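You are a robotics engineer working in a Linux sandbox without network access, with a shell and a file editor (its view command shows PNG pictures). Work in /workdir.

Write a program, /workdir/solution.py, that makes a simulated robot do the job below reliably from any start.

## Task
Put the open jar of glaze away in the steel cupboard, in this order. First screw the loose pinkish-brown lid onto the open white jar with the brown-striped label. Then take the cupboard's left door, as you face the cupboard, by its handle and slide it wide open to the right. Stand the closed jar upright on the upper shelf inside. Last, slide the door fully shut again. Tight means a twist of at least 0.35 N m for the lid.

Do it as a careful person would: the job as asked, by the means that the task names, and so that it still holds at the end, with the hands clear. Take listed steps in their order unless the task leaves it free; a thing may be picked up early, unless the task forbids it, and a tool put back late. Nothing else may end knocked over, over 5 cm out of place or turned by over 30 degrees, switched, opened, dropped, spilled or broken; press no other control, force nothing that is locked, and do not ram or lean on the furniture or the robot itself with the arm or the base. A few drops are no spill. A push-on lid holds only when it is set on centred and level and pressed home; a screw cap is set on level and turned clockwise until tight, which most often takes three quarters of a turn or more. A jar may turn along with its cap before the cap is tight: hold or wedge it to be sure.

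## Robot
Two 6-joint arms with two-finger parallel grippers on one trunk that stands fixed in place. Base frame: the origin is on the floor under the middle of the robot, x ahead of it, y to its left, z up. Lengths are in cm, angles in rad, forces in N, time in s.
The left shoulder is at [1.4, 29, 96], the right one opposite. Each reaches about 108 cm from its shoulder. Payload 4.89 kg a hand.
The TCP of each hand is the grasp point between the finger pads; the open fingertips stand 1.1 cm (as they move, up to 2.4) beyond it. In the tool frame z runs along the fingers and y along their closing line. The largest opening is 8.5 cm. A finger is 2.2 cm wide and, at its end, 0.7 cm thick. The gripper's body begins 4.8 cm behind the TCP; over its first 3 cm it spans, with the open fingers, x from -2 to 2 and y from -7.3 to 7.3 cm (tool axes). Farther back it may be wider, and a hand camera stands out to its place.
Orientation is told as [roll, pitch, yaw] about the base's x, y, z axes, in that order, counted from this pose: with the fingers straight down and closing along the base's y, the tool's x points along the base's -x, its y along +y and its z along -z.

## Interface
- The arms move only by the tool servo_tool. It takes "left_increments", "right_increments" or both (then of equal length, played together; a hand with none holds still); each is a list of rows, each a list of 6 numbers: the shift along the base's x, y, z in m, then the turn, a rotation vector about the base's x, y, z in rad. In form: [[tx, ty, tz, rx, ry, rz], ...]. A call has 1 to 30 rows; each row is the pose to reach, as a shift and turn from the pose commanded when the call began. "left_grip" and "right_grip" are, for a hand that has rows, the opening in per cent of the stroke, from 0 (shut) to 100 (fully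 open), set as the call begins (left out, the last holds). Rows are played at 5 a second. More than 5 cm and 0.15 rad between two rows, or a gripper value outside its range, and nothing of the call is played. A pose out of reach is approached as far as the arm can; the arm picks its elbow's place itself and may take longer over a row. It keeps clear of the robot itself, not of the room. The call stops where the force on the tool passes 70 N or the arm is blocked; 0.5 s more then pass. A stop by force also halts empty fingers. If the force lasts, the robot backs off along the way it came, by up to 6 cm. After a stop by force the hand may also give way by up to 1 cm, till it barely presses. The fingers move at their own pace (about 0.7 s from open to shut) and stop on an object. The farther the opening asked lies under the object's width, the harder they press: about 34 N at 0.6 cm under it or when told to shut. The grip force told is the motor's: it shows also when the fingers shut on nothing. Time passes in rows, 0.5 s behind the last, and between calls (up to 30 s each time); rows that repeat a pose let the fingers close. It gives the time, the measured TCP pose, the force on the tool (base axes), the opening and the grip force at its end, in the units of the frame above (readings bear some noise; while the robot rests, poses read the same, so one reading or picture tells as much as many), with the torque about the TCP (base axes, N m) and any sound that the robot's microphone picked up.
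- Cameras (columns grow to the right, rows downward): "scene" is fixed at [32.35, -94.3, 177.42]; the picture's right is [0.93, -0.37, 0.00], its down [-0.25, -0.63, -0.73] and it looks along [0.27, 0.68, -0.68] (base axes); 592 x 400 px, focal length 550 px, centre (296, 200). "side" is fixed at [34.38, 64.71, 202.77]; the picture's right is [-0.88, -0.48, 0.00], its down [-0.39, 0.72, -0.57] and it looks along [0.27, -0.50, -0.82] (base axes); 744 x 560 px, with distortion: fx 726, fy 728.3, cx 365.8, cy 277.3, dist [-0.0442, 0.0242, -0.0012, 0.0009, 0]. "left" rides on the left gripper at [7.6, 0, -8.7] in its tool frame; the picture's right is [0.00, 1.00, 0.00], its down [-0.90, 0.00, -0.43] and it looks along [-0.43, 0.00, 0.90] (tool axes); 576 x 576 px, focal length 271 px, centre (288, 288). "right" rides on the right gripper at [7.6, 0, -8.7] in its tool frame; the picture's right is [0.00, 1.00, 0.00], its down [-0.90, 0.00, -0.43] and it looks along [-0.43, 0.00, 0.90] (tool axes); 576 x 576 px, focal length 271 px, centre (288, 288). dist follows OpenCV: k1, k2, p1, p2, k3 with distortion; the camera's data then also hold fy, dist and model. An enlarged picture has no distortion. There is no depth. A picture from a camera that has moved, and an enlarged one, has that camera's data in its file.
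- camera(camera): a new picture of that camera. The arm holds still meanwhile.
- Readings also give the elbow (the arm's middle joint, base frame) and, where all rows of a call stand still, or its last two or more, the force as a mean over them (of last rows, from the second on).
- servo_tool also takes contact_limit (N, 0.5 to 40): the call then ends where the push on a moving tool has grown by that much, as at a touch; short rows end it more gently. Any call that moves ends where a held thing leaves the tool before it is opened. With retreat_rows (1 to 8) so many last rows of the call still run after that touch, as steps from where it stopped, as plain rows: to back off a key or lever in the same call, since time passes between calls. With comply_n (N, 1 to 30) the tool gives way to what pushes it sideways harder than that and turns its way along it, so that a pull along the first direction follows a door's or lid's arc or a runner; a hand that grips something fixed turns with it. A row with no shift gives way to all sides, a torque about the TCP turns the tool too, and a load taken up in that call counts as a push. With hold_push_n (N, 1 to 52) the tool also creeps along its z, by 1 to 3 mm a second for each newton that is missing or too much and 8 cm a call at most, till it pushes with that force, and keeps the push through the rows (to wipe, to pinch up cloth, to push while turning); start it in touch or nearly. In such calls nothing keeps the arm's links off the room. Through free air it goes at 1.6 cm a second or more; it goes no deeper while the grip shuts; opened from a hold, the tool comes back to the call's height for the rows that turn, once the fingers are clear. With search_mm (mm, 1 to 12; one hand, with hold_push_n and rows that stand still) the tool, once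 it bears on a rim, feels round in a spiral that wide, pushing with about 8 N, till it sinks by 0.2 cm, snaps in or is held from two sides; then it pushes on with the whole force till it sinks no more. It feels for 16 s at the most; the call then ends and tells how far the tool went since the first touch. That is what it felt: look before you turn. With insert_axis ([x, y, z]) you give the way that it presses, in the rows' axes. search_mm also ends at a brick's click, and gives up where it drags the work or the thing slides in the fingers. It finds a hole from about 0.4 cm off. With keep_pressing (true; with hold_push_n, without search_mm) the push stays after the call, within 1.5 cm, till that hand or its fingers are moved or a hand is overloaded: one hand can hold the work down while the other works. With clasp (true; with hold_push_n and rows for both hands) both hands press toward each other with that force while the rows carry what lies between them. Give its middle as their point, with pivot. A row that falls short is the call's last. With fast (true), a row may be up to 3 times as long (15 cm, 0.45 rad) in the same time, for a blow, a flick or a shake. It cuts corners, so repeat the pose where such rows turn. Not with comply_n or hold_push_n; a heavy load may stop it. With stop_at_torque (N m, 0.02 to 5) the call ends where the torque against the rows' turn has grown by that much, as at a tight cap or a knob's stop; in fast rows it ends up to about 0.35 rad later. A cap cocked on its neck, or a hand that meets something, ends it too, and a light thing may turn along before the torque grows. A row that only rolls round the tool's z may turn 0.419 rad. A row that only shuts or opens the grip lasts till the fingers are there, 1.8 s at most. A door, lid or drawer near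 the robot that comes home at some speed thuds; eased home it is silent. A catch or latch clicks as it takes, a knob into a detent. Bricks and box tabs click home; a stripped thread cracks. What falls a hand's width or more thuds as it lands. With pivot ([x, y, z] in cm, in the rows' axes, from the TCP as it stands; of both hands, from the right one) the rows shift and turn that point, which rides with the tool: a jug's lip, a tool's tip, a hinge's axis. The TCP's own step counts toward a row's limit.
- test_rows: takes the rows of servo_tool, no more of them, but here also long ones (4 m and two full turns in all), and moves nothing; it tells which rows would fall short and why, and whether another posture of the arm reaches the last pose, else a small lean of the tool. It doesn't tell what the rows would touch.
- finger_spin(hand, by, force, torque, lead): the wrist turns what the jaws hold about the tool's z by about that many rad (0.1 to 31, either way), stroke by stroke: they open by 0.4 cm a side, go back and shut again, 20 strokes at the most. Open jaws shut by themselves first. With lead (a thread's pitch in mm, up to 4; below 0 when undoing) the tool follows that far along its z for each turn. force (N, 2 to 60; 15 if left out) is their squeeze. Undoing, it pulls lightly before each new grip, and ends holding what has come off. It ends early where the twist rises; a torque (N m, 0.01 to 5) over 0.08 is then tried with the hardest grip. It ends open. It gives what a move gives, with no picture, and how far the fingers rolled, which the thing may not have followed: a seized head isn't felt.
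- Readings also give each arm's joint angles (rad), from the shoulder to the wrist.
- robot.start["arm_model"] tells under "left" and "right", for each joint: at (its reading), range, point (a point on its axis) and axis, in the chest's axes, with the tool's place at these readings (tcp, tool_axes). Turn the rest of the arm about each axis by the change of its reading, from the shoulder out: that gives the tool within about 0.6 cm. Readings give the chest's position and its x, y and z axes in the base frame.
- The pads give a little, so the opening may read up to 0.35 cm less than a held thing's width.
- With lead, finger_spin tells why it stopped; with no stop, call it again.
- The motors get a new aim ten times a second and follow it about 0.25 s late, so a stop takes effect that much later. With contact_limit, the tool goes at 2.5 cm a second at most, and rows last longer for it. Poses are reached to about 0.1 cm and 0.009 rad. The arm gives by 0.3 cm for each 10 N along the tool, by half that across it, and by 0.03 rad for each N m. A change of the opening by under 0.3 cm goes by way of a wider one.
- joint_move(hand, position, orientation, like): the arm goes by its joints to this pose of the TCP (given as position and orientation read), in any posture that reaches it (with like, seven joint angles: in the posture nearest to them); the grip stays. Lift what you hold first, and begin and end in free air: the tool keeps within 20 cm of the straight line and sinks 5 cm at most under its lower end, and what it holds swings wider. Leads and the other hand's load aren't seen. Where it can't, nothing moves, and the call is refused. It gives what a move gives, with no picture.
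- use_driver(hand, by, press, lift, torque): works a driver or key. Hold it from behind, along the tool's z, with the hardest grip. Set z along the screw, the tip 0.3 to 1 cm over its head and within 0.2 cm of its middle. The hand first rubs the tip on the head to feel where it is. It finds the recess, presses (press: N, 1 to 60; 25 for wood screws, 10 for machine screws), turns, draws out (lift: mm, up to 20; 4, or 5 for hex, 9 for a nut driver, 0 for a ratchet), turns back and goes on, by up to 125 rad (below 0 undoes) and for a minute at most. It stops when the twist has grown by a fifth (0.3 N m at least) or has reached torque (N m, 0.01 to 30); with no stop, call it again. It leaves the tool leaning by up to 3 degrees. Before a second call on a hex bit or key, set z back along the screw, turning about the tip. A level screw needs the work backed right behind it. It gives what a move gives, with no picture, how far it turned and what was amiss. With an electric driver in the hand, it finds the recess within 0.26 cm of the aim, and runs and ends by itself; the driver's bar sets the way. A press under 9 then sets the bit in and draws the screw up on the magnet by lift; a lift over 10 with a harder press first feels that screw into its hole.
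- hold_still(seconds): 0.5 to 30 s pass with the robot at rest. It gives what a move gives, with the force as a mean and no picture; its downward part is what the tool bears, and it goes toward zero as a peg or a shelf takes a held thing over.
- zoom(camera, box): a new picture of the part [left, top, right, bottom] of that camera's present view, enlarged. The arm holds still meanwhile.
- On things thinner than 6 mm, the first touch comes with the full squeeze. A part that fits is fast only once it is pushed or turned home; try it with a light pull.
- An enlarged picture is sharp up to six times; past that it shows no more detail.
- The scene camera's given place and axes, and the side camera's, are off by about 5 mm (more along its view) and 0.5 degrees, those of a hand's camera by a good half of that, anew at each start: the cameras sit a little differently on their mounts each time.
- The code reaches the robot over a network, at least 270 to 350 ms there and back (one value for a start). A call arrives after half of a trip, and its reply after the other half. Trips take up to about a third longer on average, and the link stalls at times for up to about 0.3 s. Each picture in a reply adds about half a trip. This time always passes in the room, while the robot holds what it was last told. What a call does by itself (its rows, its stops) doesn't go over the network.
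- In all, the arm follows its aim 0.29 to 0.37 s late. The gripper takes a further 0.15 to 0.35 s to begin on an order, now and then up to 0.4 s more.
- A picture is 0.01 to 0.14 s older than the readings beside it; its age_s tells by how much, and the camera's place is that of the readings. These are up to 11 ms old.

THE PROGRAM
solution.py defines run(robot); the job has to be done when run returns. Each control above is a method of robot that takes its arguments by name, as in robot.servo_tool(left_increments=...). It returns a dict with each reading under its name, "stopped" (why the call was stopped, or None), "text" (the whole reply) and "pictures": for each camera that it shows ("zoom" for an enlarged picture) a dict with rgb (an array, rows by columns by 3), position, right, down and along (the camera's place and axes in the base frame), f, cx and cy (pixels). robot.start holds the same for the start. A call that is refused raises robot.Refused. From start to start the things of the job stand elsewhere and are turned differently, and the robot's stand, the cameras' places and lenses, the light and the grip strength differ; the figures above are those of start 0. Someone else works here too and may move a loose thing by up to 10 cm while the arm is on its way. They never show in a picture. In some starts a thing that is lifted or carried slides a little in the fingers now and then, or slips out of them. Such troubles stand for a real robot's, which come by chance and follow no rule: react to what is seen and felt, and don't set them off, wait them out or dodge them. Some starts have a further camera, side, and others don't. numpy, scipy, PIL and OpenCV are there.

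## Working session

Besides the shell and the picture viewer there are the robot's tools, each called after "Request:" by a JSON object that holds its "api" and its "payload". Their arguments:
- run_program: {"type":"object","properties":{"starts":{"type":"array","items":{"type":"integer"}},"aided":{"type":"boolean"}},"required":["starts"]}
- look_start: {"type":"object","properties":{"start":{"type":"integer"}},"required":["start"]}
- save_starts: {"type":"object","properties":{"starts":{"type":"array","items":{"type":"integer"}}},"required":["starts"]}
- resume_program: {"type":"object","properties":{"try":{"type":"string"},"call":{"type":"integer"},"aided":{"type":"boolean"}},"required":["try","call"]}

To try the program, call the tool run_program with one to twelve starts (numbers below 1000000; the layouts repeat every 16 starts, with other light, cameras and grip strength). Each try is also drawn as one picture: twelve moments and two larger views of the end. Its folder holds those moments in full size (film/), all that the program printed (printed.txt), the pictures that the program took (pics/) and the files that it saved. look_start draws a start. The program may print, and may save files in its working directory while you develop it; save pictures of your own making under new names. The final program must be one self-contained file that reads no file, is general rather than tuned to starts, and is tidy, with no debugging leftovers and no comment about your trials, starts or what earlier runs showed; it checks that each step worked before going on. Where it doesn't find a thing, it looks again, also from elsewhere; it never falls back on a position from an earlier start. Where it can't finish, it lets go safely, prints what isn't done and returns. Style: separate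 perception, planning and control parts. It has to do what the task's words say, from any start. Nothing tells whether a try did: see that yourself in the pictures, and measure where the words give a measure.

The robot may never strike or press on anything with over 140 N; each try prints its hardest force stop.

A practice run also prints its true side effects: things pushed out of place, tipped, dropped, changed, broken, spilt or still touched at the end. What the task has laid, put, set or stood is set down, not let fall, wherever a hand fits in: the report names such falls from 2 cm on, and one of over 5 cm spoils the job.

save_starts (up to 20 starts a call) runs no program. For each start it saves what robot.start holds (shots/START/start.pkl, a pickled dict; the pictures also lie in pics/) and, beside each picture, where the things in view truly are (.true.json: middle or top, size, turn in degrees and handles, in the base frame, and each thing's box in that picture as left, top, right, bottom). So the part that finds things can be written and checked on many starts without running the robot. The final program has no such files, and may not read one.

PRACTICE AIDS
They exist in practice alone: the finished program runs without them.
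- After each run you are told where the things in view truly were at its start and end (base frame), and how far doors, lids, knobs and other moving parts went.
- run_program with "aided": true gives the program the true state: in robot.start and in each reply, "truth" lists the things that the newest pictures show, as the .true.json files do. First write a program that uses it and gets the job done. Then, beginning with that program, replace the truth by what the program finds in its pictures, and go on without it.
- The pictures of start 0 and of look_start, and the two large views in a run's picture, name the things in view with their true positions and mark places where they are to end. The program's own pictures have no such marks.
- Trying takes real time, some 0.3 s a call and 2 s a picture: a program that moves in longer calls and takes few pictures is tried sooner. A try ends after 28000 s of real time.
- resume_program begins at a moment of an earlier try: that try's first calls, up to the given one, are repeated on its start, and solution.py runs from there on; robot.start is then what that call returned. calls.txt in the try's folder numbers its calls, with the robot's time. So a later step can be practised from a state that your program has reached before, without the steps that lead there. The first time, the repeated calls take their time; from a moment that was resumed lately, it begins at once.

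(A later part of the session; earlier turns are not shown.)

Request:
{"api": "run_program", "payload": {"starts": [20012,20013,20014,20015,417331,582760,73509,906114,251877,668423,139046,824601]}}

```text
start 20012: the program ran to its end; ended at 529 s after 239 calls; force stops 0; side effects: none; picture: runs/038_start20012/film.png
truly, at the start (base frame, cm): glaze jar middle [89.1, -5.1, 95.6], turned 88.0 degrees; left glaze cupboard sliding door middle [59.2, -8.4, 52.8], slid to 0.0 (shut 0.0, open 44.0); rinsing bowl middle [71.0, 7.0, 93.6], turned -180.0 degrees; lid middle [72.0, -32.0, 90.7], turned -180.0 degrees
truly, at the end (base frame, cm): glaze jar middle [72.8, 0.4, 60.1], turned 82.0 degrees; left glaze cupboard sliding door middle [59.2, -8.4, 52.8], slid to -0.0 (shut 0.0, open 44.0)
truly, parts that move: left glaze cupboard sliding door slides from 0 (shut) to 440 (open) mm: 0 at the start, 0 to 440 on the way, -0 at the end; right glaze cupboard sliding door slides from 0 (shut) to 440 (open) mm: 0 at the start, 0 to 0 on the way, 0 at the end
Could not stand the jar on the shelf: the jar has slipped in the fingers.
The lid is tight (0.55 N m), the jar stands on the shelf and the door is shut.

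start 20013: the program ran to its end; ended at 379 s after 162 calls; force stops 0; side effects: none; picture: runs/038_start20013/film.png
truly, at the start (base frame, cm): glaze jar middle [78.0, -24.6, 95.6], turned 167.0 degrees; left glaze cupboard sliding door middle [79.2, -3.4, 52.8], slid to 0.0 (shut 0.0, open 44.0)
truly, at the end (base frame, cm): glaze jar middle [92.4, 0.0, 60.1], turned 173.0 degrees; left glaze cupboard sliding door middle [79.2, -3.4, 52.8], slid to -0.0 (shut 0.0, open 44.0)
truly, parts that move: left glaze cupboard sliding door slides from 0 (shut) to 440 (open) mm: 0 at the start, 0 to 440 on the way, -0 at the end; right glaze cupboard sliding door slides from 0 (shut) to 440 (open) mm: 0 at the start, 0 to 0 on the way, 0 at the end
The lid is tight (0.52 N m), the jar stands on the shelf and the door is shut.

start 20014: the program ran to its end; ended at 411 s after 182 calls; force stops 0; side effects: none; picture: runs/038_start20014/film.png
truly, at the start (base frame, cm): glaze jar middle [85.8, -19.3, 95.6], turned -96.0 degrees; left glaze cupboard sliding door middle [64.2, -13.4, 52.8], slid to 0.0 (shut 0.0, open 44.0); lid middle [77.0, -37.0, 90.7], turned 180.0 degrees; lid middle [96.9, -25.0, 100.9], turned -90.0 degrees
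truly, at the end (base frame, cm): glaze jar middle [78.0, -5.0, 60.1], turned -85.0 degrees; left glaze cupboard sliding door middle [64.2, -13.4, 52.8], slid to -0.0 (shut 0.0, open 44.0)
truly, parts that move: left glaze cupboard sliding door slides from 0 (shut) to 440 (open) mm: 0 at the start, 0 to 440 on the way, -0 at the end; right glaze cupboard sliding door slides from 0 (shut) to 440 (open) mm: 0 at the start, 0 to 0 on the way, 0 at the end
The lid is tight (0.53 N m), the jar stands on the shelf and the door is shut.

start 20015: the program ran to its end; ended at 366 s after 163 calls; force stops 0; side effects: none; picture: runs/038_start20015/film.png
truly, at the start (base frame, cm): glaze jar middle [80.4, -12.8, 95.6], turned -87.0 degrees; left glaze cupboard sliding door middle [79.2, -13.4, 52.8], slid to 0.0 (shut 0.0, open 44.0)
truly, at the end (base frame, cm): glaze jar middle [93.0, -9.7, 60.1], turned -86.0 degrees; left glaze cupboard sliding door middle [79.2, -13.4, 52.8], slid to -0.0 (shut 0.0, open 44.0)
truly, parts that move: left glaze cupboard sliding door slides from 0 (shut) to 440 (open) mm: 0 at the start, 0 to 440 on the way, -0 at the end; right glaze cupboard sliding door slides from 0 (shut) to 440 (open) mm: 0 at the start, 0 to 0 on the way, 0 at the end
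The lid is tight (0.52 N m), the jar stands on the shelf and the door is shut.

start 417331: the program ran to its end; ended at 444 s after 204 calls; force stops 0; side effects: none; picture: runs/038_start417331/film.png
truly, at the start (base frame, cm): glaze jar middle [99.0, -26.6, 95.6], turned 102.0 degrees; left glaze cupboard sliding door middle [84.2, -13.4, 52.8], slid to 0.0 (shut 0.0, open 44.0)
truly, at the end (base frame, cm): glaze jar middle [97.4, -10.0, 60.1], turned 117.0 degrees; left glaze cupboard sliding door middle [84.2, -13.4, 52.8], slid to -0.0 (shut 0.0, open 44.0)
truly, parts that move: left glaze cupboard sliding door slides from 0 (shut) to 440 (open) mm: 0 at the start, 0 to 440 on the way, -0 at the end; right glaze cupboard sliding door slides from 0 (shut) to 440 (open) mm: 0 at the start, 0 to 0 on the way, 0 at the end
The lid is tight (0.52 N m), the jar stands on the shelf and the door is shut.

start 582760: the program ran to its end; ended at 429 s after 182 calls; force stops 0; side effects: none; picture: runs/038_start582760/film.png
truly, at the start (base frame, cm): glaze jar middle [85.6, -17.9, 95.6], turned -3.0 degrees; left glaze cupboard sliding door middle [79.2, -8.4, 52.8], slid to 0.0 (shut 0.0, open 44.0)
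truly, at the end (base frame, cm): glaze jar middle [92.5, -5.2, 60.1], turned 5.0 degrees; left glaze cupboard sliding door middle [79.2, -8.4, 52.8], slid to -0.0 (shut 0.0, open 44.0)
truly, parts that move: left glaze cupboard sliding door slides from 0 (shut) to 440 (open) mm: 0 at the start, 0 to 440 on the way, -0 at the end; right glaze cupboard sliding door slides from 0 (shut) to 440 (open) mm: 0 at the start, 0 to 0 on the way, 0 at the end
The lid is tight (0.53 N m), the jar stands on the shelf and the door is shut.

start 73509: the program ran to its end; ended at 389 s after 169 calls; force stops 0; side effects: none; picture: runs/038_start73509/film.png
truly, at the start (base frame, cm): glaze jar middle [74.0, -16.0, 95.6], turned -13.0 degrees; left glaze cupboard sliding door middle [74.2, -3.4, 52.8], slid to 0.0 (shut 0.0, open 44.0)
truly, at the end (base frame, cm): glaze jar middle [87.6, -0.1, 60.1], turned -15.0 degrees; left glaze cupboard sliding door middle [74.2, -3.4, 52.8], slid to -0.0 (shut 0.0, open 44.0)
truly, parts that move: left glaze cupboard sliding door slides from 0 (shut) to 440 (open) mm: 0 at the start, 0 to 440 on the way, -0 at the end; right glaze cupboard sliding door slides from 0 (shut) to 440 (open) mm: 0 at the start, 0 to 0 on the way, 0 at the end
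The lid is tight (0.55 N m), the jar stands on the shelf and the door is shut.

start 906114: the program ran to its end; ended at 489 s after 196 calls; force stops 0; side effects: none; picture: runs/038_start906114/film.png
truly, at the start (base frame, cm): glaze jar middle [63.7, 88.6, 95.6], turned 62.0 degrees; left glaze cupboard sliding door middle [47.8, 78.3, 52.8], slid to 0.0 (shut 0.0, open 44.0); rinsing bowl middle [45.3, 97.6, 93.6], turned -135.0 degrees
truly, at the end (base frame, cm): glaze jar middle [54.7, 90.6, 60.1], turned 94.0 degrees; left glaze cupboard sliding door middle [47.8, 78.3, 52.8], slid to -0.0 (shut 0.0, open 44.0)
truly, parts that move: left glaze cupboard sliding door slides from 0 (shut) to 440 (open) mm: 0 at the start, 0 to 440 on the way, -0 at the end; right glaze cupboard sliding door slides from 0 (shut) to 440 (open) mm: 0 at the start, 0 to 0 on the way, 0 at the end
The lid is tight (0.56 N m), the jar stands on the shelf and the door is shut.

start 251877: the program ran to its end; ended at 376 s after 170 calls; force stops 0; side effects: none; picture: runs/038_start251877/film.png
truly, at the start (base frame, cm): glaze jar middle [74.0, -16.0, 95.6], turned -13.0 degrees; left glaze cupboard sliding door middle [74.2, -3.4, 52.8], slid to 0.0 (shut 0.0, open 44.0)
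truly, at the end (base frame, cm): glaze jar middle [87.6, -0.2, 60.1], turned -15.0 degrees; left glaze cupboard sliding door middle [74.2, -3.4, 52.8], slid to 0.0 (shut 0.0, open 44.0)
truly, parts that move: left glaze cupboard sliding door slides from 0 (shut) to 440 (open) mm: 0 at the start, 0 to 440 on the way, 0 at the end; right glaze cupboard sliding door slides from 0 (shut) to 440 (open) mm: 0 at the start, 0 to 0 on the way, 0 at the end
The lid is tight (0.55 N m), the jar stands on the shelf and the door is shut.

start 668423: the program ran to its end; ended at 417 s after 179 calls; force stops 0; side effects: none; picture: runs/038_start668423/film.png
truly, at the start (base frame, cm): glaze jar middle [82.9, -25.8, 95.6], turned -99.0 degrees; left glaze cupboard sliding door middle [59.2, -8.4, 52.8], slid to 0.0 (shut 0.0, open 44.0); rinsing bowl middle [71.0, 7.0, 93.6], turned -180.0 degrees; lid middle [72.0, -32.0, 90.7], turned -180.0 degrees; half kiln shelf middle [72.0, -68.0, 91.1], turned -90.0 degrees
truly, at the end (base frame, cm): glaze jar middle [72.7, -0.2, 60.1], turned -79.0 degrees; left glaze cupboard sliding door middle [59.2, -8.4, 52.8], slid to -0.0 (shut 0.0, open 44.0)
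truly, parts that move: left glaze cupboard sliding door slides from 0 (shut) to 440 (open) mm: 0 at the start, 0 to 440 on the way, -0 at the end; right glaze cupboard sliding door slides from 0 (shut) to 440 (open) mm: 0 at the start, 0 to 0 on the way, 0 at the end
The lid is tight (0.53 N m), the jar stands on the shelf and the door is shut.

start 139046: the program ran to its end; ended at 387 s after 167 calls; force stops 0; side effects: none; picture: runs/038_start139046/film.png
truly, at the start (base frame, cm): glaze jar middle [78.0, -8.1, 95.6], turned -3.0 degrees; left glaze cupboard sliding door middle [74.2, -8.4, 52.8], slid to 0.0 (shut 0.0, open 44.0)
truly, at the end (base frame, cm): glaze jar middle [87.5, 0.0, 60.1], turned 4.0 degrees; left glaze cupboard sliding door middle [74.2, -8.4, 52.8], slid to -0.0 (shut 0.0, open 44.0)
truly, parts that move: left glaze cupboard sliding door slides from 0 (shut) to 440 (open) mm: 0 at the start, 0 to 440 on the way, -0 at the end; right glaze cupboard sliding door slides from 0 (shut) to 440 (open) mm: 0 at the start, 0 to 0 on the way, 0 at the end
The lid is tight (0.54 N m), the jar stands on the shelf and the door is shut.

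start 824601: the program ran to its end; ended at 427 s after 188 calls; force stops 0; side effects: none; picture: runs/038_start824601/film.png
truly, at the start (base frame, cm): glaze jar middle [85.0, -13.3, 95.6], turned -164.0 degrees; left glaze cupboard sliding door middle [74.2, -8.4, 52.8], slid to 0.0 (shut 0.0, open 44.0); rinsing bowl middle [86.0, 7.0, 93.6], turned 180.0 degrees
truly, at the end (base frame, cm): glaze jar middle [88.4, -0.1, 60.1], turned -164.0 degrees; left glaze cupboard sliding door middle [74.2, -8.4, 52.8], slid to -0.0 (shut 0.0, open 44.0)
truly, parts that move: left glaze cupboard sliding door slides from 0 (shut) to 440 (open) mm: 0 at the start, 0 to 440 on the way, -0 at the end; right glaze cupboard sliding door slides from 0 (shut) to 440 (open) mm: 0 at the start, 0 to 0 on the way, 0 at the end
The lid is tight (0.54 N m), the jar stands on the shelf and the door is shut.
```

View /workdir/runs/038_start20012/film.png

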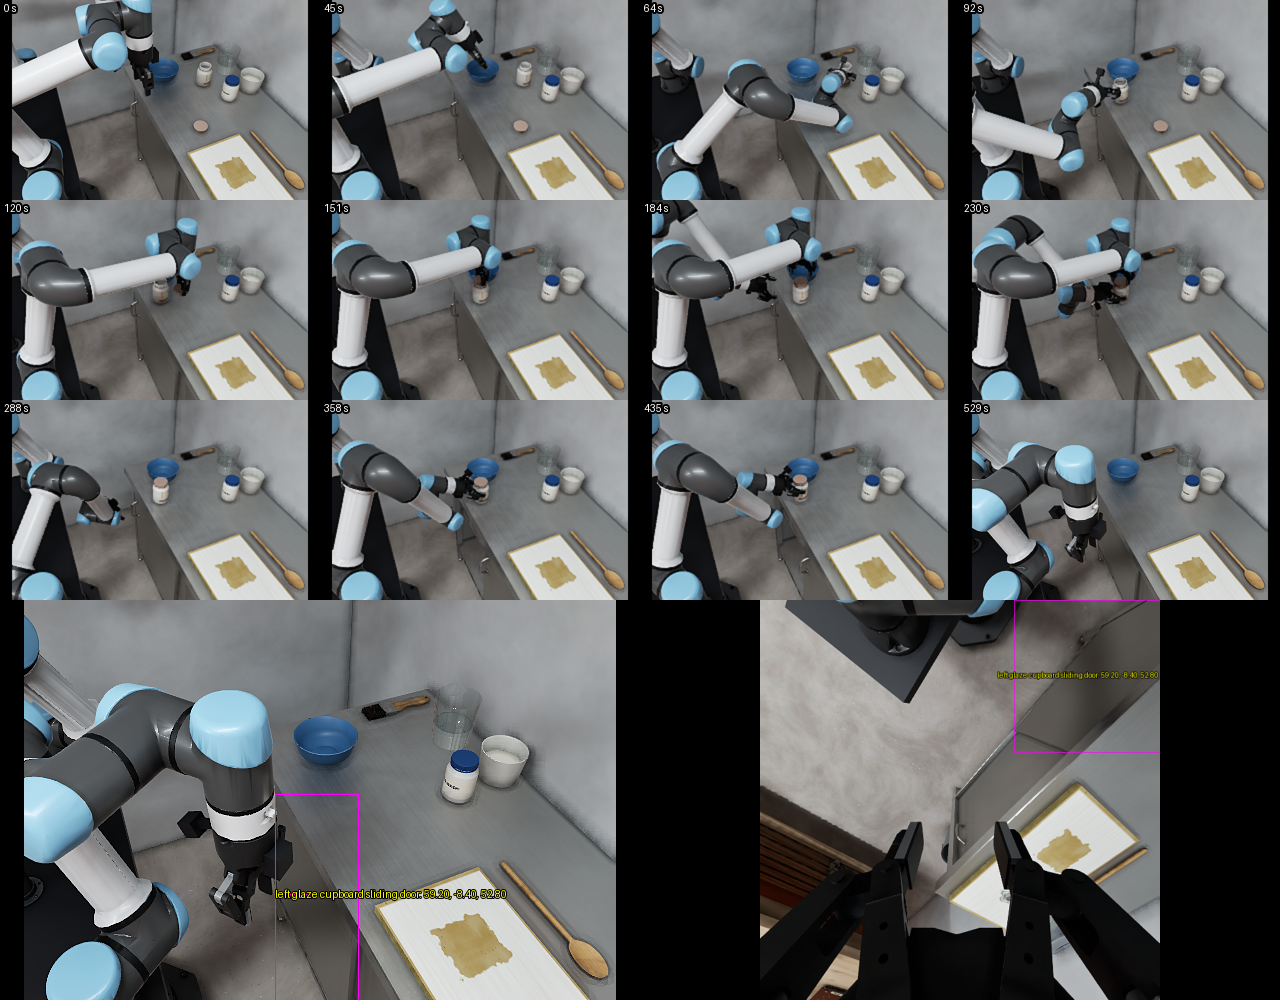

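```bash
cd /workdir; cmp solution.py runs/038_start824601/solution.py && cmp solution.py runs/035_start20000/solution.py && echo "final file = the file that was tried"; grep -n "print(\|^import\|^from\|open(" solution.py; grep -h "Could not\|Not done" runs/03[58]_*/printed.txt; grep -ho "([0-9.]* N m)" runs/03[58]_*/printed.txt | sort | uniq -c; ls runs/038_start20012/pics | grep png | tail -3
```

```text
final file = the file that was tried
8:import itertools
9:import math
10:from dataclasses import dataclass, field, replace
12:import cv2
13:import numpy as np
14:from scipy import ndimage
15:from scipy.spatial.transform import Rotation
1386:                print("Not done:", ", ".join(steps))
1389:        print(f"The lid is tight ({self.lid_torque:.2f} N m), the jar stands on the shelf "
1400:                print(f"Could not {name}: {setback}.")
Could not screw the lid on tight: the fingers do not pass the lid.
Could not stand the jar on the shelf: the jar has slipped in the fingers.
      6 (0.52 N m)
      5 (0.53 N m)
      3 (0.54 N m)
      4 (0.55 N m)
      4 (0.56 N m)
      1 (0.57 N m)
      1 (0.59 N m)
230_right.png
233_right.png
255_right.png
```

View /workdir/runs/038_start20012/pics/255_right.png

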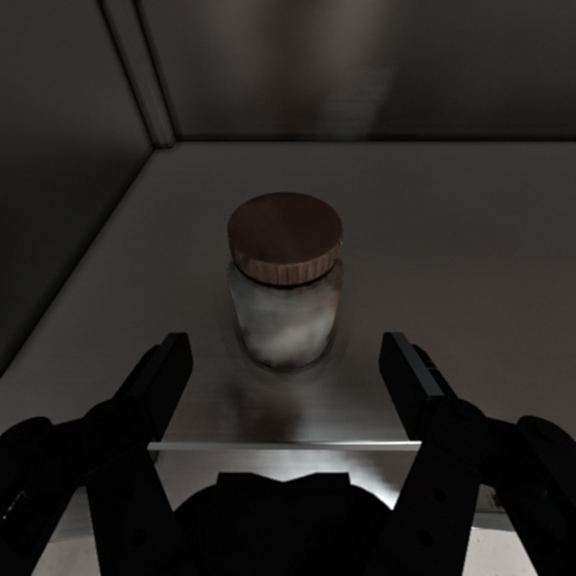

